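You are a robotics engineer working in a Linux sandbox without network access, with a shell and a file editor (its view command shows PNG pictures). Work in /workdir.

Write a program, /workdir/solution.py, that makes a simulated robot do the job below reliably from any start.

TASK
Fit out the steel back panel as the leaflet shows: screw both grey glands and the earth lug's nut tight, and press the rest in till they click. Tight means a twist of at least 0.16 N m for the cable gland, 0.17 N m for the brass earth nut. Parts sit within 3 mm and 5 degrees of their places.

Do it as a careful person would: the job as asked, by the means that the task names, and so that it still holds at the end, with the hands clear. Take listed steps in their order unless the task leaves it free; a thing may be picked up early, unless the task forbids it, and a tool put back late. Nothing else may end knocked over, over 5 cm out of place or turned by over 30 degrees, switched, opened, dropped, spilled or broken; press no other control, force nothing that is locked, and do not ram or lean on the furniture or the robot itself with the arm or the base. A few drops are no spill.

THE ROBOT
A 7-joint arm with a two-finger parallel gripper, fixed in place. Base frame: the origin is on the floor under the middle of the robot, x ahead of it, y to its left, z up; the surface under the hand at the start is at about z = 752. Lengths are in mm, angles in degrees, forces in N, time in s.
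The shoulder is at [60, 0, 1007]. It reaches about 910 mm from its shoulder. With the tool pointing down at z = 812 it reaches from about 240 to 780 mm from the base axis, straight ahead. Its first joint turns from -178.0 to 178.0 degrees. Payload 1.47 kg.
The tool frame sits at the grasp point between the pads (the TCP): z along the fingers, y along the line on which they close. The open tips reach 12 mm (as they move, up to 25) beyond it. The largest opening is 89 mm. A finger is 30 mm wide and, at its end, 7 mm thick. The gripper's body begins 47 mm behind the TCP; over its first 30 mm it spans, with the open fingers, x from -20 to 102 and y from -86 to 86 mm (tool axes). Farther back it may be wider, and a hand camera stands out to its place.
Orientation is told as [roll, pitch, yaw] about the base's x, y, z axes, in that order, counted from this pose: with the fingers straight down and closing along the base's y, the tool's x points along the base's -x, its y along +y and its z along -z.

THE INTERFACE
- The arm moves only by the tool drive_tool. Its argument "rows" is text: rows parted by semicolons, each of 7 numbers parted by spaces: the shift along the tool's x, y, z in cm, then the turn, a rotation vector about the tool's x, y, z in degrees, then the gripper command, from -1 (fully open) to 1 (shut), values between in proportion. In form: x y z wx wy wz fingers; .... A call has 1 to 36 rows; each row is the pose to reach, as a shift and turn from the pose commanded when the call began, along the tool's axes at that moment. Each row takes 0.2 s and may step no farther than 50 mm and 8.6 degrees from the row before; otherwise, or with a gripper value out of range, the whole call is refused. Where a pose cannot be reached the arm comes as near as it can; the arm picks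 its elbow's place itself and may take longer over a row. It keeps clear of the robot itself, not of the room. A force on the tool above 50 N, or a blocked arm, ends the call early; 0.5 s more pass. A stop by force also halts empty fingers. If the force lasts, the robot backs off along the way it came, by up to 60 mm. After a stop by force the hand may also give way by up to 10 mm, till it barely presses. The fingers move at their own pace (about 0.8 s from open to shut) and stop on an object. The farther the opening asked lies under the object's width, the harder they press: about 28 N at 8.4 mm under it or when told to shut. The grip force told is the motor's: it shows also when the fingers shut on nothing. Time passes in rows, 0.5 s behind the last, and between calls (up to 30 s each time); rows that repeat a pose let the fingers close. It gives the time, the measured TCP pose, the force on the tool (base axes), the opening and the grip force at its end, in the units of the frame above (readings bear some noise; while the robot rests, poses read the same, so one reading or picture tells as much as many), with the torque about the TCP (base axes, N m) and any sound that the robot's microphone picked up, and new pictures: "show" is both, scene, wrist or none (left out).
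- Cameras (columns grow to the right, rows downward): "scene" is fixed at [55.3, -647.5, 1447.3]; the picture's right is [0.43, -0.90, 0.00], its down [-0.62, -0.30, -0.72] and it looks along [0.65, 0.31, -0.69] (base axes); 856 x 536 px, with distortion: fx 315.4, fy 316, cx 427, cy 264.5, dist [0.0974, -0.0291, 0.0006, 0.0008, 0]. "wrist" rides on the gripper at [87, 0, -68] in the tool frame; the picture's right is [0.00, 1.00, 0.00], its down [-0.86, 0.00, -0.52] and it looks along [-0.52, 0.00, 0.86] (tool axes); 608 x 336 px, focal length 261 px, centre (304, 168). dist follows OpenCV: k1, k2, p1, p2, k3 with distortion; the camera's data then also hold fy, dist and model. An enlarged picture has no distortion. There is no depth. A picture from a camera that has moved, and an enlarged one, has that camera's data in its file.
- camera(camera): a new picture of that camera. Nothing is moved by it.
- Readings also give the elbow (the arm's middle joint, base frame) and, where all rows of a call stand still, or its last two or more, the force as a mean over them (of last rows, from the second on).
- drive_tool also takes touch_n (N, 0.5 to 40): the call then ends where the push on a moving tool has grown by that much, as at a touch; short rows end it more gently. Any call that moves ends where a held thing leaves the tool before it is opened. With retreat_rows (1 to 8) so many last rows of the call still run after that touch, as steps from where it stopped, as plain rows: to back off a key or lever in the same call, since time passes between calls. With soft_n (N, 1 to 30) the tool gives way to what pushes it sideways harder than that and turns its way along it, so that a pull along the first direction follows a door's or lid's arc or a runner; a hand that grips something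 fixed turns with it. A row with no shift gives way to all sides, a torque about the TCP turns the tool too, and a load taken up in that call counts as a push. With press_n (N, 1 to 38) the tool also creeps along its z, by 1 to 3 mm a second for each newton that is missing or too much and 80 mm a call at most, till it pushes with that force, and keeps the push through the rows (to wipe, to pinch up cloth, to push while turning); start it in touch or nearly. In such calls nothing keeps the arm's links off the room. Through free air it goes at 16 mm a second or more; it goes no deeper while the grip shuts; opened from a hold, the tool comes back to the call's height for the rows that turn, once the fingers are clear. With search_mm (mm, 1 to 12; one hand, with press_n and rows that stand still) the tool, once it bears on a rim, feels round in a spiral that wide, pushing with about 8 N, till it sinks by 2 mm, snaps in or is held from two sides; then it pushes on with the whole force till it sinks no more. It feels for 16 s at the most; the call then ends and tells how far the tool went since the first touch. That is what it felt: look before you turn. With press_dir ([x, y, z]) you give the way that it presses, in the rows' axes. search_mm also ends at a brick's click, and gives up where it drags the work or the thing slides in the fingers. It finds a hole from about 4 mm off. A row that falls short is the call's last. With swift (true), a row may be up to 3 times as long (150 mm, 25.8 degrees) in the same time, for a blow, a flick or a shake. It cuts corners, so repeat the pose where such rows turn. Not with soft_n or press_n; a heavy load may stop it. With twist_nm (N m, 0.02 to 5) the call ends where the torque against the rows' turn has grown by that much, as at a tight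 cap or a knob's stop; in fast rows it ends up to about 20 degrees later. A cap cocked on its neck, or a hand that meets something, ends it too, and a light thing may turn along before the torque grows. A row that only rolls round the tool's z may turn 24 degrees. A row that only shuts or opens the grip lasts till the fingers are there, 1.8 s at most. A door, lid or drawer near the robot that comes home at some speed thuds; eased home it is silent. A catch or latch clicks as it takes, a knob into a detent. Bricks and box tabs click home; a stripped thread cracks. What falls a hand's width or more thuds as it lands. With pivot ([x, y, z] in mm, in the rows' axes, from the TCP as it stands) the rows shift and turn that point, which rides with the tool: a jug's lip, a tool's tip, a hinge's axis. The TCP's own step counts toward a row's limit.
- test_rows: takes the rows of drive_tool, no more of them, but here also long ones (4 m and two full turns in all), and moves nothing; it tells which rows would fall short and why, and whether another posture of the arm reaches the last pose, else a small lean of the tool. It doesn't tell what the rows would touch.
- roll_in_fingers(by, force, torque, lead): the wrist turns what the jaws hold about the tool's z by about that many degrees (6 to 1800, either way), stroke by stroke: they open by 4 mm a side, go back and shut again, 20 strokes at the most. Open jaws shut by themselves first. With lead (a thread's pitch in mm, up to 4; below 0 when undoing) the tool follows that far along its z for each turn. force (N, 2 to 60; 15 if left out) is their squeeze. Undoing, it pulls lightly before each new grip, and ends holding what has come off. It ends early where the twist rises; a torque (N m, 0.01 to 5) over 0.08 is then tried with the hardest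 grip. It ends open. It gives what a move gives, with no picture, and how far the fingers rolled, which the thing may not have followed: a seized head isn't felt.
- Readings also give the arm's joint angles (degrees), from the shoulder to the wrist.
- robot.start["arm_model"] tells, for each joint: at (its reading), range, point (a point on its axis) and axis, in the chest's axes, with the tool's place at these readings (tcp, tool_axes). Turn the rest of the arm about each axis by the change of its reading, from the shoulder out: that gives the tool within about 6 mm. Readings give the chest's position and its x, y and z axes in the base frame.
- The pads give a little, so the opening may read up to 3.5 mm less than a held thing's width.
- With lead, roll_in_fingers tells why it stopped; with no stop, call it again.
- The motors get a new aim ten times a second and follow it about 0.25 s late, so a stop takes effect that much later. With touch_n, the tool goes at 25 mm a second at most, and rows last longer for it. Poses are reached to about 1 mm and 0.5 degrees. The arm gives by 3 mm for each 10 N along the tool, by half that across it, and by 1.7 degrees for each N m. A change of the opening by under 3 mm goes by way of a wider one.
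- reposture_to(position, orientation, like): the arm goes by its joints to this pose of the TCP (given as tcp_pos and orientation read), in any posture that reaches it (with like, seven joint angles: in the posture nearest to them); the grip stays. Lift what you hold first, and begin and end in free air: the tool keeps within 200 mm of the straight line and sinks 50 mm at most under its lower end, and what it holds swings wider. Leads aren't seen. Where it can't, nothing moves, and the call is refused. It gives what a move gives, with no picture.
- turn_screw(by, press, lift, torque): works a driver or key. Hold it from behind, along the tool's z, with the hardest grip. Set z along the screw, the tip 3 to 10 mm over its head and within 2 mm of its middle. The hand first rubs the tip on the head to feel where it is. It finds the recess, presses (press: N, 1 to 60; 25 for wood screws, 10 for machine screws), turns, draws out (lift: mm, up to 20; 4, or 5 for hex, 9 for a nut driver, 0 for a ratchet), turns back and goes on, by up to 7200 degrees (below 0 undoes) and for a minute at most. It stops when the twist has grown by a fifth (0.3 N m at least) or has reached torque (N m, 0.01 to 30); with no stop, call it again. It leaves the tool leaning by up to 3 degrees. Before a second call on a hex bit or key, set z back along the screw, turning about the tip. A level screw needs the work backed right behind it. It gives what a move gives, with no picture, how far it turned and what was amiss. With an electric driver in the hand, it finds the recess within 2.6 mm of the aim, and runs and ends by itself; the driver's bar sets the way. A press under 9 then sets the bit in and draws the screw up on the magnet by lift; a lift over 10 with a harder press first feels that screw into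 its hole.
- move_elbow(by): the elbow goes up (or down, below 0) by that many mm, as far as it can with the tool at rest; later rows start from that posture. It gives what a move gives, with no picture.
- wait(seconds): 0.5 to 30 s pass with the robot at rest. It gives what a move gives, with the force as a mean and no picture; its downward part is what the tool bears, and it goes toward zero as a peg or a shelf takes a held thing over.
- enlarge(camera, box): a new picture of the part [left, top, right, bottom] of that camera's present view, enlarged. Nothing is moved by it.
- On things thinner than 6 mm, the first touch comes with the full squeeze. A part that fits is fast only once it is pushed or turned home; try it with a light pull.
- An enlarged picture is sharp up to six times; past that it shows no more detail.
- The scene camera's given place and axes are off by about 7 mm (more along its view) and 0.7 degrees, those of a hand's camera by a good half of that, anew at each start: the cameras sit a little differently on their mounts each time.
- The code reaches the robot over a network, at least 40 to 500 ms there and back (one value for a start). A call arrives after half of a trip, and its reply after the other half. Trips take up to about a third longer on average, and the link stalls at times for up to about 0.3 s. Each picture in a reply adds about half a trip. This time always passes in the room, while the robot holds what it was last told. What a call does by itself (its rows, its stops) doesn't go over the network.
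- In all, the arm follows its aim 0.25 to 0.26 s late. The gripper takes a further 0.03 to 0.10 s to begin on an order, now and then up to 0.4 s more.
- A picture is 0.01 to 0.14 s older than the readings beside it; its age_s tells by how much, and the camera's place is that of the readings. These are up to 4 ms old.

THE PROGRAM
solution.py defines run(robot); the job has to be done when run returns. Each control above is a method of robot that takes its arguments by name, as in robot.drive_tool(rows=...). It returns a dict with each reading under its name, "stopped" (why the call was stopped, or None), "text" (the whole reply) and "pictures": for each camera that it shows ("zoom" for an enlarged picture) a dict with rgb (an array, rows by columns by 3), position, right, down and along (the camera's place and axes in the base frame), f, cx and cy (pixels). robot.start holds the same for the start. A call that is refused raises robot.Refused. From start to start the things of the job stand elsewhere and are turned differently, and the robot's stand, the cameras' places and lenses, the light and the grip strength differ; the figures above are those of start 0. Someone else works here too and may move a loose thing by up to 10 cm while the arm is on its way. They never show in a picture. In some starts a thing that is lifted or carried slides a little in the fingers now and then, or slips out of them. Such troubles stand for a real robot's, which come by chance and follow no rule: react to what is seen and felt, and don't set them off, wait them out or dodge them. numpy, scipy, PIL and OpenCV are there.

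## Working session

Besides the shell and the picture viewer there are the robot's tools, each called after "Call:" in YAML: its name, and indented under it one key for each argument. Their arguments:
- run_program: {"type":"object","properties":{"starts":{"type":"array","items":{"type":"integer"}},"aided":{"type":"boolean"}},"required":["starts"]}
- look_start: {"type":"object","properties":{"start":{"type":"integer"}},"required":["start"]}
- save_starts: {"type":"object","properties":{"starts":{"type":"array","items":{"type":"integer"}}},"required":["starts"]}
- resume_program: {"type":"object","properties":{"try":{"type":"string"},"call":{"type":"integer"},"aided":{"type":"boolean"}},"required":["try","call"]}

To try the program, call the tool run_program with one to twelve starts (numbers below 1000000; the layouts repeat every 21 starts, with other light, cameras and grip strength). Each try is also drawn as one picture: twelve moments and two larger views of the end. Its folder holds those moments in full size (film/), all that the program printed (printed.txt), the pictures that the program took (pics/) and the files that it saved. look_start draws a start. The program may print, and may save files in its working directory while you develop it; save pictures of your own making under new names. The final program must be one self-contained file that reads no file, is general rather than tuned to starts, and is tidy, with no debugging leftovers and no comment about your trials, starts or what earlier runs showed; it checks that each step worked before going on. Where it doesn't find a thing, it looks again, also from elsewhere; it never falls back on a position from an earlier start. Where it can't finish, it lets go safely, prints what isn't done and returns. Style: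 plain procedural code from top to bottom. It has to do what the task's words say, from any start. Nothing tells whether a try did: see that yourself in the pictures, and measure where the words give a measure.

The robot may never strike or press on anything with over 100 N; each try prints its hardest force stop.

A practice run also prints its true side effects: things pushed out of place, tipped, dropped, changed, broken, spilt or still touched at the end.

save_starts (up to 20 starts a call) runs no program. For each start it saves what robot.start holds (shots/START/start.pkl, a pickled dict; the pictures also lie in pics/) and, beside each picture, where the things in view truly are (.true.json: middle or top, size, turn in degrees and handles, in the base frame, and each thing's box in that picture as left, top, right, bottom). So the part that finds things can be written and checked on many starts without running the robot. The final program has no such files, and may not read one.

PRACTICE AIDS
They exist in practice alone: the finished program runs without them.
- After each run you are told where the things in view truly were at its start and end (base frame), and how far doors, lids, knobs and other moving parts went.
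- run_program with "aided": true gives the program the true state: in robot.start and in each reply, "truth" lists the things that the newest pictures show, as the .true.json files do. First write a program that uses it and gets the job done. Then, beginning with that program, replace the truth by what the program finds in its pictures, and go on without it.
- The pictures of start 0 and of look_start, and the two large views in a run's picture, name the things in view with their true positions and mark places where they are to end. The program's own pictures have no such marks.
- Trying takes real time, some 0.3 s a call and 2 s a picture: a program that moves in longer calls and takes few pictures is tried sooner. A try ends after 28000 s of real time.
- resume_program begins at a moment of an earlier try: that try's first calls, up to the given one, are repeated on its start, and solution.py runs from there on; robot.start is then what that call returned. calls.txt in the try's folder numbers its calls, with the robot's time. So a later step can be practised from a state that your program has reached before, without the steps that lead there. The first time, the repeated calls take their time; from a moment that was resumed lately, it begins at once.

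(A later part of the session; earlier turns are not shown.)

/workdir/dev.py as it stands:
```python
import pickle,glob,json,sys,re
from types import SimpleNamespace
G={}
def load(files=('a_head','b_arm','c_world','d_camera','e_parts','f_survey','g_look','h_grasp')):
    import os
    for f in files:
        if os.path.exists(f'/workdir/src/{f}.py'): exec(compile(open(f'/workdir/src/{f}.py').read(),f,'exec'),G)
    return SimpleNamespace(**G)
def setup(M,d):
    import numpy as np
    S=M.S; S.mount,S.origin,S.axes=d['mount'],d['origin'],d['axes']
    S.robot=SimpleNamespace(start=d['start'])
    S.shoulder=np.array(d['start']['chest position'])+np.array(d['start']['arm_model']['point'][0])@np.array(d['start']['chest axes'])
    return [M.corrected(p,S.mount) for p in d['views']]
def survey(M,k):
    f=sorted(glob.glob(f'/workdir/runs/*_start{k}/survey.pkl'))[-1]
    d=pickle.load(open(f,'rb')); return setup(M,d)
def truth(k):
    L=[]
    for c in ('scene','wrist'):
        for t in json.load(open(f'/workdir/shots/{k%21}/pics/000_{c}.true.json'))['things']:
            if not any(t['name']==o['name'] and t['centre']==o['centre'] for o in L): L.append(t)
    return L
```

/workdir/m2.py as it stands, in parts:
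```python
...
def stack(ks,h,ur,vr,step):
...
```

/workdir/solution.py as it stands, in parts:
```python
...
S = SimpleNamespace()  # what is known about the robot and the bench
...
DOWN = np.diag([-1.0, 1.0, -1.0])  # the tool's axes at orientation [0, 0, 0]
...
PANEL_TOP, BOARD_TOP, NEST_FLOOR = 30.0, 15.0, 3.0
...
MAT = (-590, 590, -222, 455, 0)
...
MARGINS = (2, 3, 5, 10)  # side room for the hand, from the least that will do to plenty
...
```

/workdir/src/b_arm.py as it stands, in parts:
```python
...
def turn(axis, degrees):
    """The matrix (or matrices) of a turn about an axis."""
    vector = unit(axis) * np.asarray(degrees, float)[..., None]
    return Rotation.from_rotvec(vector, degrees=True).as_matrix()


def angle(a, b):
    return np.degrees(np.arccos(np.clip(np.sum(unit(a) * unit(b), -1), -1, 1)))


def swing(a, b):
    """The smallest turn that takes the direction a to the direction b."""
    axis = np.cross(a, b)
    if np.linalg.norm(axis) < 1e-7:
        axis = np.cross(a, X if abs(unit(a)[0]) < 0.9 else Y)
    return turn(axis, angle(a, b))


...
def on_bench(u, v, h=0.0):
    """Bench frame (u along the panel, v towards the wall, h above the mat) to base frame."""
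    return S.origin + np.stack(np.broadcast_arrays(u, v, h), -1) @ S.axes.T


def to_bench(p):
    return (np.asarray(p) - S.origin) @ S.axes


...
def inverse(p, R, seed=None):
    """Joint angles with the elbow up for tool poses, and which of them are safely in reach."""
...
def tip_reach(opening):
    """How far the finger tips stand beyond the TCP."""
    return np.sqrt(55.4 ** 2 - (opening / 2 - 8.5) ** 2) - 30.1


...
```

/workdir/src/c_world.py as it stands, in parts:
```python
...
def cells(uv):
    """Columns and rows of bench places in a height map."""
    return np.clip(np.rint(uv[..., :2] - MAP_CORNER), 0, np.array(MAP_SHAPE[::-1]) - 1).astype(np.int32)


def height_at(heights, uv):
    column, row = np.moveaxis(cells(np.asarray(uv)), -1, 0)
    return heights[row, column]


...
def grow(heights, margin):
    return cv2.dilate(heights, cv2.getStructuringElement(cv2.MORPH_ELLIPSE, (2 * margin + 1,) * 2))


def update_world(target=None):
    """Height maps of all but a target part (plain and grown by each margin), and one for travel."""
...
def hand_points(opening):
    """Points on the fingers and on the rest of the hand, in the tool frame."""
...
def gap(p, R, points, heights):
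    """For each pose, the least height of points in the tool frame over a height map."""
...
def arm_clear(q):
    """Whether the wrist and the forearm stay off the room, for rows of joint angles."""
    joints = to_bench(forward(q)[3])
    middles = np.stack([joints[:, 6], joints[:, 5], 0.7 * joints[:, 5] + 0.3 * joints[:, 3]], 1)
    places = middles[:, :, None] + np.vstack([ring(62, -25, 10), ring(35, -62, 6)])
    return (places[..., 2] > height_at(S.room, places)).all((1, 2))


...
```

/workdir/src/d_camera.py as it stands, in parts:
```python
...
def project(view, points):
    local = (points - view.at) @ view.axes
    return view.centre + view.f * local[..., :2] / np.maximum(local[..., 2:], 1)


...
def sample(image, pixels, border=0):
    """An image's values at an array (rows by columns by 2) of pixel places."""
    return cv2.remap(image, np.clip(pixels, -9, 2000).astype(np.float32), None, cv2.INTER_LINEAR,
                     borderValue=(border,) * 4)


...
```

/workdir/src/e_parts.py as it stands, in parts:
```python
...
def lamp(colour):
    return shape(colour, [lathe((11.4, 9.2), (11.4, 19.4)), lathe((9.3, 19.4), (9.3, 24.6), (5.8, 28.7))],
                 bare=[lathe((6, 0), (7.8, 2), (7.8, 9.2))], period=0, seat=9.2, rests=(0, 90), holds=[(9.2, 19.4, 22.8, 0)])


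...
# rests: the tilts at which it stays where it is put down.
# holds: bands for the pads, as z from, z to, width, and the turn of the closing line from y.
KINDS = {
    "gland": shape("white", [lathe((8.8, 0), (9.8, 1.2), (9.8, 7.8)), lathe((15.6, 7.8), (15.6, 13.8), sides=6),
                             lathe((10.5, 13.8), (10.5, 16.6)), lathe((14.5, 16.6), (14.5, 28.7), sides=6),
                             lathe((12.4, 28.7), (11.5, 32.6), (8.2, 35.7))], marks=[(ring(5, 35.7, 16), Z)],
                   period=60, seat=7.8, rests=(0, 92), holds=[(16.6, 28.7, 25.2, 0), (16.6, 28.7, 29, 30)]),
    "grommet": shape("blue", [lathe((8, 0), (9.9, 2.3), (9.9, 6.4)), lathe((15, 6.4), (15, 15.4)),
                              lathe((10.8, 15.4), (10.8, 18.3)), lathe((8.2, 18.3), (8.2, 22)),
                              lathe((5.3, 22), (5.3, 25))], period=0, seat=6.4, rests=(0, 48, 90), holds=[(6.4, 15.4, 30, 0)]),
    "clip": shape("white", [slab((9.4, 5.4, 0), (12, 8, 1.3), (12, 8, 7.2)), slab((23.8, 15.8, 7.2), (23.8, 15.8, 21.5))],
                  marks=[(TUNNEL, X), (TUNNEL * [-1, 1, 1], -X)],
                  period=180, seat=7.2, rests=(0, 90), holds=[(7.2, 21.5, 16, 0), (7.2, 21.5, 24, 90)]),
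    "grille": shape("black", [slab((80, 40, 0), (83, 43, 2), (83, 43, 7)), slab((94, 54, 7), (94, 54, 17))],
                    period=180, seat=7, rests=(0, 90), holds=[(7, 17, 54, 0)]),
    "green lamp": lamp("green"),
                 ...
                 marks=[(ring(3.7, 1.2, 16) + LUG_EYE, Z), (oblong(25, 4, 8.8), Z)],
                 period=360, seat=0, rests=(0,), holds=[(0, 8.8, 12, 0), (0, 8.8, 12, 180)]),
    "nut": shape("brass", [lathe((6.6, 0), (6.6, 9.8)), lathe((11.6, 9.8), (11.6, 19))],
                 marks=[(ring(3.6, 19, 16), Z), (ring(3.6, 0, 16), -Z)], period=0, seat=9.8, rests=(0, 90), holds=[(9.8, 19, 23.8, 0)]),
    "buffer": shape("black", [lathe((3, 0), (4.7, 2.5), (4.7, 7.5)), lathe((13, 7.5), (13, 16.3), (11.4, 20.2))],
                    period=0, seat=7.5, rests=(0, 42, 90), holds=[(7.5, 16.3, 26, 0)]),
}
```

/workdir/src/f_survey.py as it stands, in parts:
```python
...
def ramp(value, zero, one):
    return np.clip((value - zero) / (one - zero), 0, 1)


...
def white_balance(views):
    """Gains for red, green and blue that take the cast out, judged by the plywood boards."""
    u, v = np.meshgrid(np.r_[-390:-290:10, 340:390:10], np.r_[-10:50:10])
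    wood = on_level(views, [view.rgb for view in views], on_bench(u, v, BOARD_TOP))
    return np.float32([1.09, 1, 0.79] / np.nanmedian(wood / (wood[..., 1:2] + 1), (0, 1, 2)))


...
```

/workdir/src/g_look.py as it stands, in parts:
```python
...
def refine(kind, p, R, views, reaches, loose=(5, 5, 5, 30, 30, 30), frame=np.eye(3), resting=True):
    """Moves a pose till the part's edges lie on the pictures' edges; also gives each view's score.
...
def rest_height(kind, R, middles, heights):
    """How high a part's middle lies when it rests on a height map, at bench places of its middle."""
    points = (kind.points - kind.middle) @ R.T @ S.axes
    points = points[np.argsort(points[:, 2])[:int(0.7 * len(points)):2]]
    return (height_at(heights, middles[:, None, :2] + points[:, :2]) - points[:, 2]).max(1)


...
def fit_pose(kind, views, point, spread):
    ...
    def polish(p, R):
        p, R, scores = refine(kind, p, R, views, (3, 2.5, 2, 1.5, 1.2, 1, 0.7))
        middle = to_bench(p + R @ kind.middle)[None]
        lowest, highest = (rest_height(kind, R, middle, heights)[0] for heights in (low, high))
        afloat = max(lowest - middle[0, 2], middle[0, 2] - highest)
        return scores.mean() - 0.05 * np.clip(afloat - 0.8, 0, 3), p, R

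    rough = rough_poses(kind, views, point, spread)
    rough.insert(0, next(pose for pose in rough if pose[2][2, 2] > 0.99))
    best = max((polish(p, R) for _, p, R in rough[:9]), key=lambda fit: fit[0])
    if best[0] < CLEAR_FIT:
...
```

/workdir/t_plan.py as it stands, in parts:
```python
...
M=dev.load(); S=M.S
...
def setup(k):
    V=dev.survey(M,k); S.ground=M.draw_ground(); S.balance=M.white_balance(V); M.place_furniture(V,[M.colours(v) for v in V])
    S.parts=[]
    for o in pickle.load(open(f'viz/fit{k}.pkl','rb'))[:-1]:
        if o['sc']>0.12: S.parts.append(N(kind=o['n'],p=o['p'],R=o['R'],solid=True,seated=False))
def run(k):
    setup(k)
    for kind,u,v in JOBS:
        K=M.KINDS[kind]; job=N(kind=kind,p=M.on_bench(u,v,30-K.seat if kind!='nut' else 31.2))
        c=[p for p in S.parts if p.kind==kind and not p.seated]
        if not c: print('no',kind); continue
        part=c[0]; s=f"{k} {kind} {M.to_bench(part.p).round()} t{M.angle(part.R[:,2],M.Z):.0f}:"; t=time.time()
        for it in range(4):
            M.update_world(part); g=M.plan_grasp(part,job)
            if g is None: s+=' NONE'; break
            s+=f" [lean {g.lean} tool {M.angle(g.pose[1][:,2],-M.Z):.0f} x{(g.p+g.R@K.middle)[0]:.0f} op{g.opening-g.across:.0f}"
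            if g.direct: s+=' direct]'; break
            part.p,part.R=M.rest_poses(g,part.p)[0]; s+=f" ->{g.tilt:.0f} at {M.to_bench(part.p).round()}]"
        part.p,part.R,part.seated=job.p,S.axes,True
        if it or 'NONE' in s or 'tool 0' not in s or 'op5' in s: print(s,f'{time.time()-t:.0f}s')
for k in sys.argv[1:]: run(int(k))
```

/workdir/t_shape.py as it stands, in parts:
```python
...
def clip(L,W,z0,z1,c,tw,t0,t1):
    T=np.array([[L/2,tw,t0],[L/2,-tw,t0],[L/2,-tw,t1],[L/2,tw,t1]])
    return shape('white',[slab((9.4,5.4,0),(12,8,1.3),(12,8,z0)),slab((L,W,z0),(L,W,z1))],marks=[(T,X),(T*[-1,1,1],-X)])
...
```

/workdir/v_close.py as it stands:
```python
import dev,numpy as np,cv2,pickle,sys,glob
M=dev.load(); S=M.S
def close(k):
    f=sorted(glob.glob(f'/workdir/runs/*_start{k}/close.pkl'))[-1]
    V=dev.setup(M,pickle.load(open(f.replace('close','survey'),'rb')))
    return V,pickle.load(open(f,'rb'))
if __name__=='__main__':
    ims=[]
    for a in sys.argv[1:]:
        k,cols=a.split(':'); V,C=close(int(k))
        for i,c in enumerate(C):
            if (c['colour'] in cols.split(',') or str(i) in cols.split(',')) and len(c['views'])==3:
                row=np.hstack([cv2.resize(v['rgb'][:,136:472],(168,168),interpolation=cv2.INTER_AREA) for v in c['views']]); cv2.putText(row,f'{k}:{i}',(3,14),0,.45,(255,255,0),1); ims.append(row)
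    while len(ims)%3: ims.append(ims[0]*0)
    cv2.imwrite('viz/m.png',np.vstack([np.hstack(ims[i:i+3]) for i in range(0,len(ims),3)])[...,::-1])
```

```bash
cd /workdir && python3 - <<'E'
def sub(f,a,b):
    s=open(f).read(); assert a in s,(f,a); open(f,'w').write(s.replace(a,b))
f='src/e_parts.py'
sub(f,'''# holds: bands for the pads, as z from, z to, width, and the turn of the closing line from y.''',
'''# holds: bands for the pads, as z from, z to, width, the turn of the closing line from y, and the
# breadth of the flat that a pad meets. A part is seated by its first hold.''')
sub(f,'[(9.2, 19.4, 22.8, 0)]','[(9.2, 19.4, 22.8, 0, 0)]')
sub(f,'[(16.6, 28.7, 25.2, 0), (16.6, 28.7, 29, 30)]','[(16.6, 28.7, 25.2, 0, 14), (16.6, 28.7, 29, 30, 0)]')
sub(f,'[(6.4, 15.4, 30, 0)]','[(6.4, 15.4, 30, 0, 0)]')
sub(f,'[(7.2, 21.5, 16, 0), (7.2, 21.5, 24, 90)]','[(7.2, 21.5, 16, 0, 24), (7.2, 21.5, 24, 90, 16)]')
sub(f,'[(7, 17, 54, 0)]','[(7, 17, 54, 0, 30)]')
sub(f,'[(0, 8.8, 12, 0), (0, 8.8, 12, 180)]','[(0, 8.8, 12, 0, 20), (0, 8.8, 12, 180, 20)]')
sub(f,'[(9.8, 19, 23.8, 0)]','[(9.8, 19, 23.8, 0, 0)]')
sub(f,'[(7.5, 16.3, 26, 0)]','[(7.5, 16.3, 26, 0, 0)]')
E
cat > src/h_grasp.py <<'E'


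# ---------------------------------------------------------------- choosing a grasp
# A grasp's p and R are the part's pose in the tool frame.

def spins(kind):
    """The turns about its axis that leave a part looking the same."""
    return np.arange(0, 360, kind.period or 15)


def grasps(kind, hold):
    """Ways to take a part by a band: its poses in the hand, how far the hand leans, and their costs."""
    low, high, width, offset, breadth = hold
    half, tip = (high - low) / 2, tip_reach(width)
    spin, lean, aside, depth = (a.ravel() for a in np.meshgrid(
        offset + spins(kind), np.arange(-165, 181, 15), np.arange(-9, 10, 3), np.arange(half - 10, half + 5, 2)))
    R = (turn(Z, spin) @ turn(Y, lean) @ DOWN).transpose(0, 2, 1)
    across, along = np.meshgrid(np.array([-0.35, 0, 0.35]) * breadth, np.linspace(-half, half, 9))
    sin, cos = np.sin(np.radians(lean))[:, None, None], np.cos(np.radians(lean))[:, None, None]
    inside = np.minimum(15 - np.abs(aside[:, None, None] + along * sin - across * cos),
                        depth[:, None, None] + along * cos + across * sin)
    covered = 2 * half * ramp(inside, 0, 4).mean(1)  # how much of three lines up the band the pads meet
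    keep = covered.max(1) > 2.4
    cost = 60 / covered[keep].mean(1) + np.abs(aside[keep]) / 2
    return (np.c_[aside, 0 * aside, tip - depth] - R[:, :, 2] * (low + half))[keep], R[keep], lean[keep], cost


def tool_at(p, R, held_p, held_R):
    """The tool's poses that give a held part the poses p, R."""
    axes = R @ np.swapaxes(held_R, -1, -2)
    return p - (axes @ held_p[..., None])[..., 0], axes


def crowding(p, R, width, opening):
    """What it costs to come to tool poses and work the fingers there; infinite where there is no room."""
    fingers, body = hand_points(opening)
    fingers = np.vstack([fingers, hand_points(width)[0][::2]])
    tilt = angle(R[:, :, 2], -Z)
    left = np.nonzero(tilt < 68)[0]
    left = left[gap(p[left], R[left], fingers[fingers[:, 2] > tip_reach(opening) - 1], S.grown[0]) > 1]
    for back in (0, 8, 20, 40):
        left = left[gap(p[left] - back * R[left, :, 2], R[left], fingers[::3], S.grown[0]) > 1]
        left = left[gap(p[left] - back * R[left, :, 2], R[left], body, S.grown[-1]) > 4]
    cost = np.full(len(p), np.inf)
    for margin, heights in zip(MARGINS, S.grown):
        left = left[gap(p[left], R[left], fingers, heights) > 1]
        cost[left] = 60 / margin + tilt[left] / 6
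    return cost


def handiest(p, R, cost):
    """Yields the numbers of the tool poses that the arm can come to and leave, the cheapest first."""
    order = np.argsort(cost)[:np.isfinite(cost).sum()]
    for first in range(0, len(order), 200):
        batch = order[first:first + 200]
        total = cost[batch]
        for way in (0, 45 * Z, -STAND_OFF * R[batch, :, 2]):
            q, reachable = inverse(p[batch] + way, R[batch])
            strain = (np.abs(q[:, 4]) + np.abs(q[:, 6])) / 100 + 3 * ramp(q[:, 3], 40, 15)
            total = total + np.where(reachable & arm_clear(q), strain, np.inf)
        yield from batch[np.argsort(total)[:np.isfinite(total).sum()]]


def seat_pose(job, held):
    """The pose in which a held part is best seated in its place; None where there is none."""
    R = S.axes @ turn(Z, spins(KINDS[job.kind]))
    tools = tool_at(job.p, R, held.p, held.R)
    return next(((job.p, R[k]) for k in handiest(*tools, crowding(*tools, held.width, held.width + 7))), None)


def resting_tilts(kind, p, R, lean, openings):
    """For poses in the hand, the least tilt at which the part can be put on a flat; NaN for none."""
    fingers, body = (np.vstack(points) for points in zip(*map(hand_points, openings)))
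    best = np.full(len(p), np.nan)
    for tilt in np.outer(kind.rests[::-1], (-1, 1)).ravel():
        up = turn(Y, tilt - lean) @ Z @ DOWN
        floor = np.sum(p * up, 1) + (np.einsum("ni,nij->nj", up, R) @ kind.points.T).min(1)
        best[((up @ fingers.T).min(1) > floor + 1.2) & ((up @ body.T).min(1) > floor + 5) & (up[:, 2] < -0.4)] = tilt
    return best


def rest_pose(held, near):
    """A pose for a held part on a free, flat and well reached place; None where there is none."""
    kind = KINDS[held.kind]
    places = np.stack(np.meshgrid(np.arange(-540, 541, 10), np.arange(MAT[2] + 40, 250, 10)), -1).reshape(-1, 2)
    level = np.uint8((grow(S.heights, 1) == -grow(-S.heights, 1)) & (S.heights <= BOARD_TOP))
    room = height_at(cv2.distanceTransform(level, cv2.DIST_L2, 3), places) - np.abs(kind.points[:, 0]).max()
    spots = on_bench(*places.T, height_at(S.heights, places))
    reach = np.linalg.norm((spots - S.shoulder)[:, :2], axis=1)
    cost = (np.maximum(np.abs(reach - 470) - 70, 0) / 6 + np.maximum(45 - room, 0)
            + np.maximum(-160 - places[:, 1], 0) / 2 + np.linalg.norm(spots - near, axis=1) / 60)
    chosen = []
    for k in np.argsort(cost):
        if room[k] > 12 and len(chosen) < 12 and all(np.linalg.norm(spots[k] - spots[other]) > 35 for other in chosen):
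            chosen.append(k)
    chosen, yaw = (a.ravel() for a in np.meshgrid(chosen, np.arange(0, 360, 15)))
    R = turn(Z, yaw) @ swing(held.up, Z)
    p = spots[chosen] - R @ kind.middle * [1, 1, 0] - (kind.points @ held.up).min() * Z
    tools = tool_at(p, R, held.p, held.R)
    cost = cost[chosen] + crowding(*tools, held.width, held.across + 6)
    return next(((p[k], R[k]) for k in handiest(*tools, cost)), None)


def squared_up(part):
    """A part's pose without a tilt too small to be real, and with a round part's y axis level."""
    kind, axis = KINDS[part.kind], part.R[:, 2]
    R = part.R
    if abs(axis[2]) > 0.996:
        R = swing(axis, np.sign(axis[2]) * Z) @ R
    elif not kind.period:
        R = turn(Z, np.degrees(np.arctan2(axis[1], axis[0]))) @ turn(Y, angle(axis, Z))
    return part.p + (part.R - R) @ kind.middle, R


def plan_grasp(part, job):
    """The best grasp of a part: one that can seat it, else one that can put it down in a better way."""
    kind, options = KINDS[part.kind], []
    for hold in kind.holds:
        width, across = hold[2], np.ptp(kind.points @ turn(Z, hold[3]) @ Y)
        held_p, held_R, lean, cost = grasps(kind, hold)
        p, R = tool_at(*squared_up(part), held_p, held_R)
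        cost += np.where(np.abs(R[:, 2, 1]) < 0.55, 40 * np.abs(R[:, 2, 1]), np.inf)
        for slack, dear in ((11, 0), (5, 15)):
            usable = np.nonzero(np.isfinite(cost))[0]
            total = cost[usable] + dear + crowding(p[usable], R[usable], width, across + slack)
            usable, total = usable[np.isfinite(total)], total[np.isfinite(total)]
            tilts = resting_tilts(kind, held_p[usable], held_R[usable], lean[usable], (width, across + 6))
            for k, price, tilt in zip(usable, total, tilts):
                facts = dict(kind=part.kind, p=held_p[k], R=held_R[k], lean=lean[k], pose=(p[k], R[k]),
                             width=width, across=across, opening=across + slack)
                if job and lean[k] == 0 and hold is kind.holds[0]:
                    options.append(SimpleNamespace(cost=price, tilt=None, **facts))
                if np.isfinite(tilt):
                    options.append(SimpleNamespace(cost=price + 45 + abs(tilt), tilt=tilt, **facts))
    tried = set()
    p, R = (np.array([option.pose[k] for option in options]) for k in (0, 1))
    for k in handiest(p, R, np.array([option.cost for option in options])):
        grasp = options[k]
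        key = (grasp.tilt, grasp.lean, *grasp.p.round(1))
        grasp.up = grasp.R.T @ DOWN @ turn(Y, (grasp.tilt or 0) - grasp.lean) @ Z
        if key not in tried and (seat_pose(job, grasp) if grasp.tilt is None else rest_pose(grasp, part.p)):
            return grasp
        tried.add(key)
    return None
E
python3 - <<'E'
s=open('/workdir/t_plan.py').read()
s=s.replace("if g.direct:","if g.tilt is None:").replace("M.rest_poses(g,part.p)[0]","M.rest_pose(g,part.p)")
s=s.replace("""x{(g.p+g.R@K.middle)[0]:.0f} op""","""c{g.cost:.0f} x{(g.p+g.R@K.middle)[0]:.0f} op""")
open('/workdir/t_plan.py','w').write(s)
E
(time python3 t_plan.py 12 15 19 > viz/p1.txt) 2>&1 | grep real & python3 t_plan.py 11 13 16 17 > viz/p2.txt; wait; cat viz/p1.txt viz/p2.txt
```

```text
real	3m19.704s
12 gland [  43. -180.    1.] t0: [lean -15 tool 15 c59 x1 op11 ->0 at [-480. -142.    0.]] [lean 0 tool 0 c11 x-0 op11 direct] 8s
12 clip [103. 140.   9.] t91: [lean 105 tool 14 c152 x-6 op11 ->90 at [-471. -157.    8.]] [lean 90 tool 0 c147 x-4 op11 ->90 at [-471. -157.    8.]] [lean 90 tool 0 c147 x-4 op11 ->90 at [-471. -157.    8.]] [lean 90 tool 0 c147 x-4 op11 ->90 at [-471. -157.    8.]] 4s
12 green lamp [451. -99.  29.] t179: [lean 150 tool 30 c159 x-6 op11 ->90 at [453. -60.  11.]] [lean 60 tool 30 c75 x-3 op11 ->0 at [460. -72.   0.]] [lean 0 tool 0 c16 x0 op11 direct] 13s
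12 buffer [-338.   72.    6.] t42: [lean 45 tool 3 c69 x-7 op11 ->0 at [-470. -122.    0.]] [lean 0 tool 0 c19 x0 op11 direct] 5s
15 gland [488.  75.  14.] t94: [lean 60 tool 34 c66 x-1 op11 ->0 at [-470.  -22.    0.]] [lean 0 tool 0 c11 x-0 op11 direct] 5s
15 grommet [-321.   77.    3.] t0: [lean 0 tool 0 c50 x-6 op5 direct] 1s
15 clip [ 224. -117.    1.] t17: [lean 0 tool 17 c51 x9 op11 direct] 1s
15 red lamp [492. -54.  11.] t90: [lean 60 tool 30 c75 x-3 op11 ->0 at [-460. -132.    0.]] [lean 0 tool 0 c16 x0 op11 direct] 5s
15 nut [441. 110.  -1.] t1: [lean 15 tool 15 c62 x2 op11 ->0 at [-470.  -62.    0.]] [lean 0 tool 0 c13 x0 op11 direct] 9s
15 buffer [-316. -128.    3.] t42: [lean 45 tool 3 c77 x-10 op11 ->0 at [-460. -132.    0.]] [lean 0 tool 0 c19 x0 op11 direct] 4s
19 clip [215. -61.   3.] t26: [lean 30 tool 4 c66 x-2 op11 ->0 at [ 450. -152.    0.]] [lean 0 tool 0 c12 x0 op11 direct] 4s
19 clip [432. 128.   0.] t1: [lean 30 tool 30 c64 x-8 op11 ->0 at [ 450. -152.    0.]] [lean 0 tool 0 c12 x0 op11 direct] 4s
19 clip [422. -52.   8.] t90: [lean 90 tool 0 c148 x-4 op11 ->90 at [ 442. -160.    8.]] [lean 60 tool 30 c70 x-3 op11 ->0 at [ 450. -152.    0.]] [lean 0 tool 0 c12 x0 op11 direct] 4s
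19 buffer [-480.   30.    0.] t1: [lean 15 tool 15 c61 x-0 op11 ->0 at [ 450. -152.    0.]] [lean 0 tool 0 c19 x0 op11 direct] 12s
19 buffer [-403.   21.    3.] t42: [lean 45 tool 3 c77 x-10 op11 ->0 at [-450. -152.    0.]] [lean 0 tool 0 c19 x0 op11 direct] 5s
11 grommet [-315.  206.    0.] t0: [lean 15 tool 15 c62 x0 op11 ->0 at [ 470. -152.    0.]] [lean 0 tool 0 c18 x0 op11 direct] 10s
11 clip [329. 198.  -0.] t1: [lean 30 tool 30 c62 x-2 op11 ->0 at [ 460. -152.    0.]] [lean 0 tool 0 c12 x0 op11 direct] 3s
11 grille [-449.  173.   -0.] t0: [lean 60 tool 60 c75 x-9 op11 ->0 at [-490. -152.    0.]] [lean 0 tool 0 c16 x0 op11 direct] 3s
11 buffer [-493.   34.   -0.] t2: [lean 15 tool 15 c61 x-0 op11 ->0 at [-450. -152.    0.]] [lean 0 tool 0 c19 x0 op11 direct] 10s
11 buffer [-272. -128.    3.] t42: [lean 0 tool 42 c39 x0 op11 direct] 0s
13 grommet [  24. -153.   -1.] t0: [lean -15 tool 15 c62 x-0 op11 ->0 at [-470. -152.    0.]] [lean 0 tool 0 c18 x0 op11 direct] 6s
13 clip [ 52. 168.  -1.] t1: [lean 0 tool 0 c55 x0 op11 ->0 at [-470.  -92.    0.]] [lean 0 tool 0 c12 x0 op11 direct] 3s
13 grille [-134. -169.    1.] t3: [lean -15 tool 15 c60 x1 op11 ->0 at [-500. -142.    0.]] [lean 0 tool 0 c16 x0 op11 direct] 2s
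13 red lamp [452. 136.  -1.] t3: [lean 15 tool 15 c60 x0 op11 ->0 at [ 450. -152.    0.]] [lean 0 tool 0 c16 x0 op11 direct] 8s
13 nut [ 316. -133.   -2.] t2: NONE 0s
16 gland [ 403. -168.   15.] t93: [lean 60 tool 33 c64 x-4 op11 ->0 at [ 460. -152.    0.]] [lean 0 tool 0 c11 x0 op11 direct] 6s
16 grommet [-431.  151.    1.] t0: [lean 15 tool 15 c62 x0 op11 ->0 at [ 460. -142.    0.]] [lean 0 tool 0 c18 x0 op11 direct] 10s
16 grille [-319.  215.    1.] t0: NONE 2s
16 green lamp [482. 105.   1.] t2: [lean 15 tool 15 c59 x0 op11 ->0 at [ 460. -142.    0.]] [lean 0 tool 0 c16 x0 op11 direct] 12s
16 buffer [-297.   84.    6.] t41: [lean 30 tool 27 c139 x-10 op5 ->0 at [ 450. -152.    0.]] [lean 0 tool 0 c19 x0 op11 direct] 6s
16 buffer [-226.   47.    8.] t13: [lean 0 tool 13 c52 x-9 op11 direct] 0s
17 buffer [-446.  154.    1.] t3: [lean 30 tool 30 c66 x-7 op11 ->0 at [ 480. -102.    0.]] [lean 0 tool 0 c19 x0 op11 direct] 10s
```

```bash
cd /workdir && python3 t_fit.py 13:13,4 16:3,5 12:4
```

```text
13:4 buffer 0.24 tilt 3/0 e [ 0.7  0.6 -0.1] 2s
13:13 nut 0.20 tilt 2 none 2s
16:3 buffer 0.27 tilt 41/41 e [0.5 0.1 0.1] 2s
16:5 buffer 0.21 tilt 12/9 e [ 0.7 -0.8  0.4] 2s
12:4 buffer 0.18 tilt 41/41 e [ 0.4 -1.   0.3] 2s
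```

View /workdir/viz/m.png

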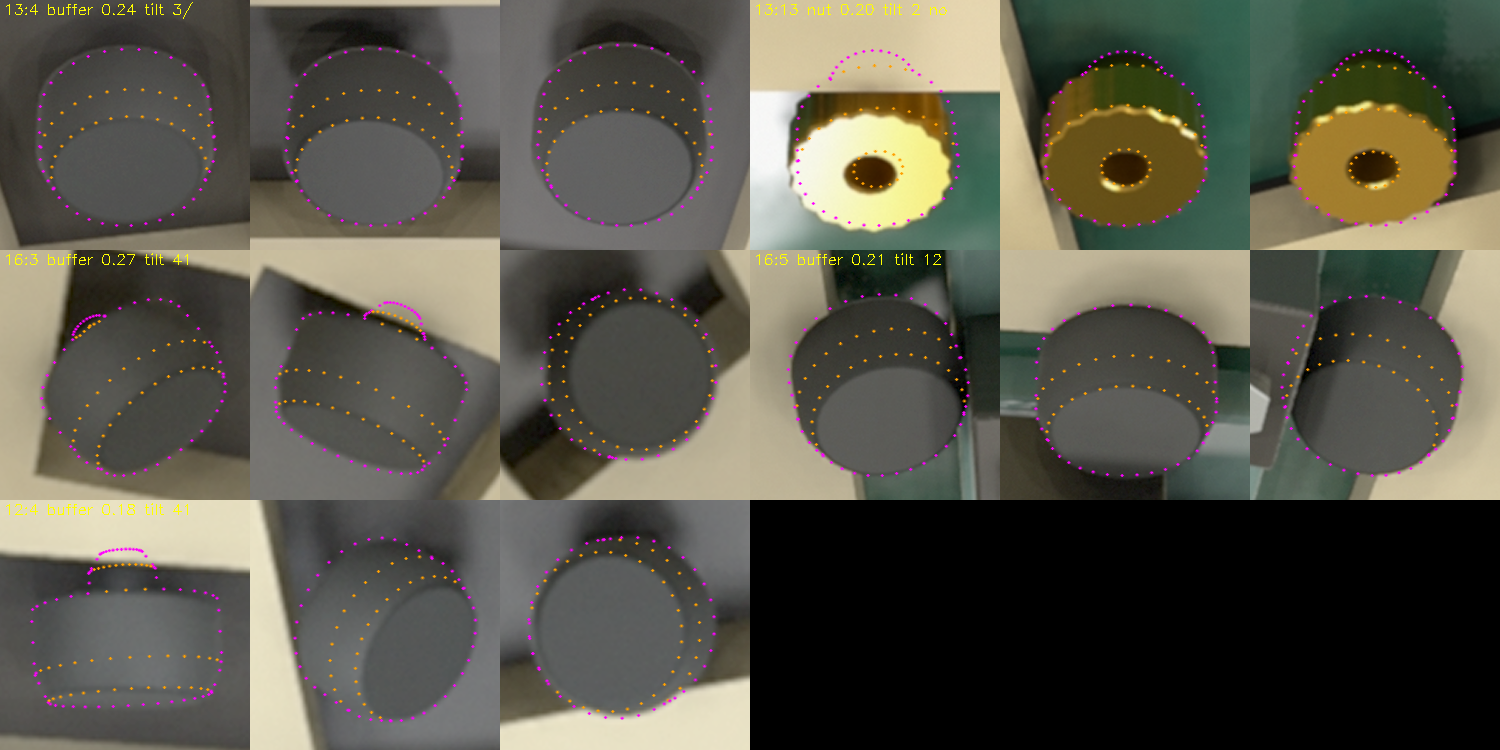

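```bash
cd /workdir && python3 - <<'E'
def sub(f,a,b):
    s=open(f).read(); assert a in s,(f,a); open(f,'w').write(s.replace(a,b))
sub('src/g_look.py','''        p, R, scores = refine(kind, p, R, views, (3, 2.5, 2, 1.5, 1.2, 1, 0.7))
        middle = to_bench(p + R @ kind.middle)[None]
        lowest, highest = (rest_height(kind, R, middle, heights)[0] for heights in (low, high))
        afloat = max(lowest - middle[0, 2], middle[0, 2] - highest)
        return scores.mean() - 0.05 * np.clip(afloat - 0.8, 0, 3), p, R
''','''        p, R, scores = refine(kind, p, R, views, (3, 2.5, 2, 1.5, 1.2, 1, 0.7))
        middle = to_bench(p + R @ kind.middle)[None]
        lowest, highest = (rest_height(kind, R, middle, heights)[0] for heights in (low, high))
        afloat = middle[0, 2] - np.clip(middle[0, 2], lowest, highest)
        fit = (scores.mean() - 0.05 * np.clip(abs(afloat) - 0.8, 0, 3), p, R)
        if 0.8 < abs(afloat) < 5:
            p, R, scores = refine(kind, p - afloat * Z, R, views, (2.5, 2, 1.5, 1.2, 1, 0.7), (5, 5, 0.01, 2, 2, 30))
        return max(fit, (scores.mean() if abs(afloat) < 5 else -1, p, R), key=lambda fit: fit[0])
''')
E
cat > src/h_grasp.py <<'E'


# ---------------------------------------------------------------- choosing a grasp
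# A grasp's p and R are the part's pose in the tool frame.

def spins(kind):
    """The turns about its axis that leave a part looking the same."""
    return np.arange(0, 360, kind.period or 15)


def tool_at(p, R, held_p, held_R):
    """The tool's poses that give a held part the poses p, R."""
    axes = R @ np.swapaxes(held_R, -1, -2)
    return p - (axes @ held_p[..., None])[..., 0], axes


def crowding(p, R, width, opening):
    """What it costs to come to tool poses and work the fingers there; infinite where there is no room."""
    fingers, body = hand_points(opening)
    fingers = np.vstack([fingers, hand_points(width)[0][::2]])
    left = np.nonzero(gap(p, R, fingers[fingers[:, 2] > tip_reach(opening) - 1], S.grown[0]) > 0.8)[0]
    for back in (0, 8, 20, 40):
        left = left[gap(p[left] - back * R[left, :, 2], R[left], fingers[::3], S.grown[0]) > 0.8]
        left = left[gap(p[left] - back * R[left, :, 2], R[left], body, S.grown[-1]) > 4]
    cost = np.full(len(p), np.inf)
    for margin, heights in zip(MARGINS, S.grown):
        left = left[gap(p[left], R[left], fingers, heights) > 0.8]
        cost[left] = 60 / margin - 60 / MARGINS[-1]
    return cost


def handiest(p, R, cost, width, opening, best=np.inf, suits=lambda k: True):
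    """The whole cost and the number of the cheapest tool pose with room and reach; None if none beats best."""
    tilt = angle(R[:, :, 2], -Z)
    cost = np.where(tilt < 68, cost + tilt / 6, np.inf)
    order, winner = np.argsort(cost), None
    for first in range(0, len(order), 250):
        left = order[first:first + 250]
        left = left[cost[left] < best]
        if not len(left):
            break
        cost[left] += crowding(p[left], R[left], width, opening)
        for back, up in ((0, 0), (0, 45), (STAND_OFF, 0)):
            left = left[cost[left] < best]
            if len(left):
                q, reachable = inverse(p[left] - back * R[left, :, 2] + up * Z, R[left])
                strain = (np.abs(q[:, 4]) + np.abs(q[:, 6])) / 200 + 2 * ramp(q[:, 3], 40, 15)
                cost[left] += np.where(reachable & arm_clear(q), strain, np.inf)
        for k in left[np.argsort(cost[left])]:
            if cost[k] < best and suits(k):
                best, winner = cost[k], k
    return best, winner


def seat_pose(job, held):
    """The pose in which a held part is best seated in its place; None where there is none."""
    R = S.axes @ turn(Z, spins(KINDS[job.kind]))
    _, k = handiest(*tool_at(job.p, R, held.p, held.R), 0, held.width, held.width + 7)
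    return None if k is None else (job.p, R[k])


def rest_pose(held, near):
    """A pose for a held part on a free, flat and well reached place; None where there is none."""
    kind = KINDS[held.kind]
    places = np.stack(np.meshgrid(np.arange(-540, 541, 10), np.arange(MAT[2] + 40, 250, 10)), -1).reshape(-1, 2)
    level = np.uint8((grow(S.heights, 1) == -grow(-S.heights, 1)) & (S.heights <= BOARD_TOP))
    room = height_at(cv2.distanceTransform(level, cv2.DIST_L2, 3), places) - np.abs(kind.points[:, 0]).max()
    spots = on_bench(*places.T, height_at(S.heights, places))
    reach = np.linalg.norm((spots - S.shoulder)[:, :2], axis=1)
    cost = (np.maximum(np.abs(reach - 470) - 70, 0) / 6 + np.maximum(45 - room, 0)
            + np.maximum(-150 - places[:, 1], 0) / 2 + np.linalg.norm(spots - near, axis=1) / 60)
    chosen = []
    for k in np.argsort(cost):
        if room[k] > 12 and len(chosen) < 16 and all(np.linalg.norm(spots[k] - spots[other]) > 35 for other in chosen):
            chosen.append(k)
    chosen, yaw = (a.ravel() for a in np.meshgrid(chosen, np.arange(0, 360, 15)))
    R = turn(Z, yaw) @ swing(held.up, Z)
    p = spots[chosen] - R @ kind.middle * [1, 1, 0] - (kind.points @ held.up).min() * Z
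    _, k = handiest(*tool_at(p, R, held.p, held.R), cost[chosen], held.width, held.across + 6)
    return None if k is None else (p[k], R[k])


def grasps(kind, hold, across):
    """Ways to take a part by a band, each with its cost and the least tilt at which it can put the part down."""
    low, high, width, _, breadth = hold
    half = (high - low) / 2
    lean, aside, depth = (a.ravel() for a in np.meshgrid(
        np.arange(-165, 181, 15), np.arange(-10, 11, 2), np.arange(half - 9, half + 5)))
    over, along = np.meshgrid(np.array([-0.35, 0, 0.35]) * breadth, np.linspace(-half, half, 9))
    sin, cos = np.sin(np.radians(lean))[:, None, None], np.cos(np.radians(lean))[:, None, None]
    inside = np.minimum(15 - np.abs(aside[:, None, None] + along * sin - over * cos),
                        depth[:, None, None] + along * cos + over * sin)
    covered = 2 * half * ramp(inside, 0, 4).mean(1)  # how much of three lines up the band the pads meet
    cost = 60 / (covered.mean(1) + 0.01) + np.abs(aside) / 2
    R = (turn(Y, lean) @ DOWN).transpose(0, 2, 1)
    p = np.c_[aside, 0 * aside, tip_reach(width) - depth] - R[:, :, 2] * (low + half)
    fingers, body = (np.vstack(points) for points in zip(hand_points(width), hand_points(across + 6)))
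    tilts = np.full(len(p), np.nan)
    for tilt in np.outer(kind.rests[::-1], (-1, 1)).ravel():
        up = turn(Y, tilt - lean) @ Z @ DOWN
        floor = np.sum(p * up, 1) + (kind.points @ turn(Z, hold[3]) @ turn(Y, tilt) @ Z).min()
        tilts[((up @ fingers.T).min(1) > floor + 1) & ((up @ body.T).min(1) > floor + 5) & (up[:, 2] < -0.4)] = tilt
    fine = covered.max(1) > 2.4
    fine &= (lean != 0) | (depth < half - 1.2) | (low > kind.seat + 4) & (depth < half)
    return p[fine], R[fine], lean[fine], cost[fine], tilts[fine]


def squared_up(part):
    """A part's pose without a tilt too small to be real, and with a round part's y axis level."""
    kind, axis, R = KINDS[part.kind], part.R[:, 2], part.R
    if not kind.period:
        R = turn(Z, np.degrees(np.arctan2(axis[1], axis[0]))) @ turn(Y, angle(axis, Z))
    for axis in R.T:
        if abs(axis[2]) > 0.996:
            R = swing(axis, np.sign(axis[2]) * Z) @ R
    p = part.p + (part.R - R) @ kind.middle
    middle = to_bench(p + R @ kind.middle)
    afloat = middle[2] - rest_height(kind, R, middle[None], S.ground)[0]
    return p - afloat * Z * (abs(afloat) < 1.5), R


def plan_grasp(part, job, twist=0):
    """The best grasp of a part: one that can seat it, else one that can put it down in a better way.

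    With a twist the hand comes turned against the part, which the closing fingers then square up.
    """
    kind, (origin, axes) = KINDS[part.kind], squared_up(part)
    best, winner, known = np.inf, None, {}

    def suits(k):
        way, spin = divmod(k, len(turns))
        grasp = SimpleNamespace(kind=part.kind, p=held_p[way], R=held_R[k], pose=(p[k], R[k]), direct=direct,
                                width=hold[2], across=across, opening=across + slack)
        grasp.up = turns[spin].T @ turn(Y, 0 if direct else tilts[way]) @ Z
        key = (hold, direct, way, spin * (kind.period > 60))
        if key not in known:
            known[key] = seat_pose(job, grasp) if direct else rest_pose(grasp, part.p)
        known["latest"] = grasp if known[key] else known.get("latest")
        return known[key] is not None

    for direct, hold in [(True, kind.holds[0])] * bool(job and not twist) + [(False, hold) for hold in kind.holds]:
        across = np.ptp(kind.points @ turn(Z, hold[3]) @ Y) + 0.6 * abs(twist)
        held_p, leaning, lean, cost, tilts = grasps(kind, hold, across)
        cost = np.where(lean == 0, cost, np.inf) if direct else np.nan_to_num(cost + 45 + np.abs(tilts), nan=np.inf)
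        turns = turn(Z, -hold[3] - spins(kind))
        held_R = (leaning[:, None] @ turns).reshape(-1, 3, 3)
        p, R = tool_at(origin, axes @ turn(Z, twist), np.repeat(held_p, len(turns), 0), held_R)
        cost = np.repeat(cost, len(turns)) + np.where(np.abs(R[:, 2, 1]) < 0.55, 40 * np.abs(R[:, 2, 1]), np.inf)
        for slack, dear in ((11, 0), (5, 15)):
            best, _ = handiest(p, R, cost + dear, hold[2], across + slack, best, suits)
    return known.get("latest")
E
python3 - <<'E'
s=open('/workdir/t_plan.py').read()
s=s.replace("if g.tilt is None:","if g.direct:").replace("g=M.plan_grasp(part,job)","g=M.plan_grasp(part,job) or M.plan_grasp(part,job,20) or M.plan_grasp(part,job,-20)")
s=s.replace("c{g.cost:.0f} ","").replace("{g.lean}","{M.angle(g.R[:,2],-M.Z):.0f}").replace("{g.tilt:.0f}","{M.angle(g.up,M.Z):.0f}").replace("op{g.opening-g.across:.0f}","op{g.opening-g.width:.0f}").replace("'op5' in s","g.opening-g.across<6")
open('/workdir/t_plan.py','w').write(s)
E
python3 t_fit.py 13:13,4 16:3,5 12:4;  (time python3 t_plan.py 12 15 19 > viz/p1.txt) 2>&1 | grep real & python3 t_plan.py 11 13 16 17 > viz/p2.txt; wait; cat viz/p1.txt viz/p2.txt
```

```text
13:4 buffer 0.24 tilt 3/0 e [ 0.7  0.6 -0.1] 4s
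13:13 nut 0.20 tilt 2 none 2s
16:3 buffer 0.27 tilt 41/41 e [0.5 0.1 0.1] 4s
16:5 buffer 0.21 tilt 12/9 e [ 0.7 -0.8  0.4] 2s
12:4 buffer 0.18 tilt 41/41 e [ 0.4 -1.   0.3] 2s
real	1m17.129s
12 gland [  43. -180.    1.] t0: [lean 15 tool 15 x1 op13 ->0 at [-480. -142.    0.]] [lean 0 tool 0 x-0 op13 direct] 4s
12 clip [103. 140.   9.] t91: [lean 105 tool 15 x-3 op11 ->90 at [-451. -127.    8.]] [lean 90 tool 0 x-4 op11 ->90 at [-451. -127.    8.]] [lean 90 tool 0 x-4 op11 ->90 at [-451. -127.    8.]] [lean 90 tool 0 x-4 op11 ->90 at [-451. -127.    8.]] 4s
12 green lamp [451. -99.  29.] t179: [lean 150 tool 30 x-6 op11 ->90 at [453. -60.  11.]] [lean 60 tool 30 x-2 op11 ->0 at [460. -72.   0.]] [lean 0 tool 0 x0 op11 direct] 3s
12 buffer [-338.   72.    6.] t42: [lean 45 tool 3 x-7 op11 ->0 at [-450. -152.    0.]] [lean 0 tool 0 x0 op11 direct] 3s
15 gland [488.  75.  14.] t94: [lean 60 tool 30 x-4 op13 ->0 at [-470.  -22.    0.]] [lean 0 tool 0 x-0 op13 direct] 2s
15 grommet [-321.   77.    3.] t0: [lean 0 tool 0 x-6 op5 direct] 1s
15 clip [ 224. -117.    1.] t17: [lean 0 tool 17 x8 op11 direct] 1s
15 red lamp [492. -54.  11.] t90: [lean 60 tool 30 x-2 op11 ->0 at [-460. -132.    0.]] [lean 0 tool 0 x0 op11 direct] 2s
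15 nut [441. 110.  -1.] t1: [lean 30 tool 30 x-2 op10 ->0 at [-480. -102.    0.]] [lean 0 tool 0 x0 op10 direct] 5s
15 buffer [-316. -128.    3.] t42: [lean 45 tool 3 x-11 op11 ->0 at [-470.   28.    0.]] [lean 0 tool 0 x0 op11 direct] 2s
19 clip [215. -61.   3.] t26: [lean 30 tool 4 x-2 op11 ->0 at [ 450. -152.    0.]] [lean 0 tool 0 x0 op11 direct] 3s
19 clip [432. 128.   0.] t1: [lean 30 tool 30 x-8 op11 ->0 at [ 450. -152.    0.]] [lean 0 tool 0 x0 op11 direct] 5s
19 clip [422. -52.   8.] t90: [lean 90 tool 0 x-4 op11 ->90 at [ 442. -160.    8.]] [lean 60 tool 30 x-3 op11 ->0 at [ 450. -152.    0.]] [lean 0 tool 0 x0 op11 direct] 3s
19 buffer [-480.   30.    0.] t1: [lean 15 tool 15 x-0 op11 ->0 at [ 450. -152.    0.]] [lean 0 tool 0 x0 op11 direct] 4s
19 buffer [-403.   21.    3.] t42: [lean 45 tool 3 x-11 op11 ->0 at [-450. -152.    0.]] [lean 0 tool 0 x0 op11 direct] 2s
11 grommet [-315.  206.    0.] t0: [lean 15 tool 15 x0 op11 ->0 at [ 470. -152.    0.]] [lean 0 tool 0 x0 op11 direct] 5s
11 clip [329. 198.  -0.] t1: [lean 30 tool 30 x-2 op11 ->0 at [ 480. -142.    0.]] [lean 0 tool 0 x0 op11 direct] 4s
11 grille [-449.  173.   -0.] t0: [lean 45 tool 45 x-2 op11 ->0 at [-490. -142.    0.]] [lean 0 tool 0 x0 op11 direct] 2s
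11 buffer [-493.   34.   -0.] t2: [lean 15 tool 15 x-0 op11 ->0 at [-450. -152.    0.]] [lean 0 tool 0 x0 op11 direct] 4s
11 buffer [-272. -128.    3.] t42: [lean 0 tool 42 x0 op11 direct] 1s
13 grommet [  24. -153.   -1.] t0: [lean 15 tool 15 x-0 op11 ->0 at [-470. -142.    0.]] [lean 0 tool 0 x0 op11 direct] 3s
13 clip [ 52. 168.  -1.] t1: [lean 0 tool 0 x0 op11 ->0 at [-470.  -92.    0.]] [lean 0 tool 0 x0 op11 direct] 2s
13 grille [-134. -169.    1.] t3: [lean 15 tool 15 x1 op11 ->0 at [-500. -142.    0.]] [lean 0 tool 0 x0 op11 direct] 1s
13 red lamp [452. 136.  -1.] t3: [lean 15 tool 15 x0 op11 ->0 at [ 450. -152.    0.]] [lean 0 tool 0 x0 op11 direct] 3s
13 nut [ 316. -133.   -2.] t2: [lean 45 tool 45 x-7 op10 ->0 at [ 450. -152.    0.]] [lean 0 tool 0 x0 op10 direct] 3s
16 gland [ 403. -168.   15.] t93: [lean 60 tool 30 x-4 op13 ->0 at [ 460. -142.    0.]] [lean 0 tool 0 x0 op13 direct] 2s
16 grommet [-431.  151.    1.] t0: [lean 15 tool 15 x2 op11 ->0 at [ 460. -142.    0.]] [lean 0 tool 0 x0 op11 direct] 4s
16 grille [-319.  215.    1.] t0: NONE 6s
16 green lamp [482. 105.   1.] t2: [lean 15 tool 15 x0 op11 ->0 at [ 460. -142.    0.]] [lean 0 tool 0 x0 op11 direct] 4s
16 buffer [-297.   84.    6.] t41: [lean 30 tool 27 x-11 op5 ->0 at [ 460. -142.    0.]] [lean 0 tool 0 x0 op11 direct] 2s
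16 buffer [-226.   47.    8.] t13: [lean 0 tool 13 x-10 op11 direct] 0s
17 buffer [-446.  154.    1.] t3: [lean 30 tool 30 x-3 op11 ->0 at [470. -62.   0.]] [lean 0 tool 0 x0 op11 direct] 4s
```

```bash
cd /workdir && cat > t_edge.py <<'E'
import numpy as np,dev,cv2,sys
M=dev.load(); S=M.S
# profile of 'woodness' across board edges, using only views whose camera is over the board side of the edge (side wall hidden)
for k in (0,3,5,8,11,13,15,17,19):
    V=dev.survey(M,k); S.balance=M.white_balance(V); out=[]
    for name,(u0,v0),(du,dv) in (('L-front',(-300,-125),(0,-1)),('R-front',(290,-125),(0,-1)),('L-back',(-260,125),(0,1)),('R-back',(360,125),(0,1)),('L-out',(-400,0),(-1,0)),('R-out',(400,0),(1,0)),('L-in',(-230,-60),(1,0)),('R-in',(230,-60),(-1,0))):
        t=np.arange(-12,12,.25); a=np.linspace(-15,15,16); res=[]
        P=M.on_bench(u0+du*t[None]+dv*a[:,None],v0+dv*t[None]+du*a[:,None],15)
        for v in V:
            c=M.to_bench(v.at)
            if (c[0]-u0)*du+(c[1]-v0)*dv>5: continue
            im=M.sample(np.float32(v.rgb),M.project(v,P),np.nan)[...,0]
            if np.isnan(im).any(): continue
            g=np.median(im,0); hi,lo=g[:8].mean(),g[-20:].min()
            if hi-lo>40: res.append(t[np.argmax(g<(hi+lo)/2)])
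        out.append(f"{name} {np.median(res):.1f}" if res else name+' -')
    print(k,' '.join(out))
E
python3 t_edge.py; cat > t_g16.py <<'E'
import sys; sys.argv=sys.argv[:1]
from t_plan import *
setup(16); part=[p for p in S.parts if p.kind=='grille'][0]; M.update_world(part)
K=M.KINDS['grille']; print(np.linalg.norm((part.p-S.shoulder)[:2]), M.angle(part.R[:,0],(part.p-S.shoulder)*[1,1,0]))
for tw in (0,20,-20,30,-30):
  for lean in (-60,-45,-30,30,45,60):
    for sp in (0,180):
      R=part.R@M.turn(M.Z,tw+sp)@M.turn(M.Y,lean)@M.DOWN; p=part.p+28*M.Z-30*R[:,2]-0*M.Z
      q,ok=M.inverse(p,R); c=M.crowding(p[None],R[None],54,77)
      if ok[0]: print(tw,lean,sp,q[0].round(),c,M.arm_clear(q))
E
python3 t_g16.py
```

```text
0 L-front - R-front 0.8 L-back 0.5 R-back -0.2 L-out 1.5 R-out 0.8 L-in 0.5 R-in 1.1
3 L-front 0.0 R-front 0.8 L-back 1.1 R-back 0.5 L-out 0.8 R-out 1.0 L-in 1.5 R-in 1.0
5 L-front - R-front - L-back 0.2 R-back 0.2 L-out 0.8 R-out 0.6 L-in 0.6 R-in 0.9
8 L-front - R-front - L-back 0.0 R-back 0.9 L-out 0.5 R-out 0.5 L-in 0.9 R-in 0.5
11 L-front - R-front - L-back 0.8 R-back 1.2 L-out 0.6 R-out - L-in 1.1 R-in 1.1
13 L-front 2.5 R-front 3.2 L-back -2.0 R-back 6.2 L-out -0.5 R-out 0.0 L-in 2.8 R-in -0.1
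15 L-front 0.2 R-front 0.5 L-back 1.1 R-back 0.8 L-out 0.8 R-out 0.8 L-in 1.2 R-in 0.8
17 L-front 0.0 R-front -0.2 L-back -0.5 R-back 1.5 L-out 0.1 R-out 1.0 L-in 0.9 R-in 0.1
19 L-front - R-front - L-back 0.5 R-back 1.2 L-out 0.8 R-out 0.2 L-in 1.1 R-in -
785.9999547452857 74.89037655128699
-20 -60 0 [59. 69.  0. 56. 74. 57. 66.] [inf] [ True]
-20 -45 0 [62. 67.  0. 53. 54. 53. 84.] [inf] [ True]
-20 -30 0 [ 65.  73.   0.  37.  31.  59. 104.] [inf] [ True]
-20 30 180 [ 65.  73.   0.  37.  31.  59. -76.] [inf] [ True]
-20 45 180 [ 62.  67.   0.  53.  54.  53. -96.] [inf] [ True]
-20 60 180 [  59.   69.    0.   56.   74.   57. -114.] [inf] [ True]
-30 -60 0 [62. 61.  0. 69. 85. 46. 62.] [inf] [ True]
-30 -45 0 [65. 60.  0. 65. 60. 41. 85.] [inf] [ True]
-30 -30 0 [ 66.  64.   0.  54.  32.  47. 111.] [inf] [ True]
-30 30 180 [ 66.  64.   0.  54.  32.  47. -69.] [inf] [ True]
-30 45 180 [ 65.  60.   0.  65.  60.  41. -95.] [inf] [ True]
-30 60 180 [  62.   61.    0.   69.   85.   46. -118.] [inf] [ True]
```

```bash
cd /workdir && cat >> t_g16.py <<'E'
import cv2
im=np.clip(S.room*3,0,255).astype(np.uint8); im=cv2.cvtColor(im,cv2.COLOR_GRAY2BGR)
for tw,lean,sp,col in ((-20,-30,0,(0,0,255)),(-20,30,180,(0,255,0))):
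    R=part.R@M.turn(M.Z,tw+sp)@M.turn(M.Y,lean)@M.DOWN; p=part.p+28*M.Z-30*R[:,2]
    f,b=M.hand_points(77)
    for pts in (f,b):
        P=M.to_bench(p+pts@R.T); g=P[:,2]-M.height_at(S.grown[-1],P); print(g.min(),pts[g.argmin()])
        for c in M.cells(P): cv2.circle(im,tuple(c.tolist()),1,col,-1)
cv2.circle(im,tuple(M.cells(M.to_bench(S.shoulder)*[1,0,0]+[0,-310,0]).tolist()),6,(255,0,0),-1); print(M.to_bench(S.shoulder))
cv2.imwrite('viz/m.png',im[::-1,250:1550])
E
python3 t_g16.py | tail -5
```

```text
32.63557991970515 [ 15.         -45.5         16.47424181]
-7.062135435834648 [ 13.         -86.         -62.52575819]
32.63557991970515 [-15.          45.5         16.47424181]
-7.062135435834648 [-13.          86.         -62.52575819]
[  42.10775651 -483.28506598  267.60171461]
```

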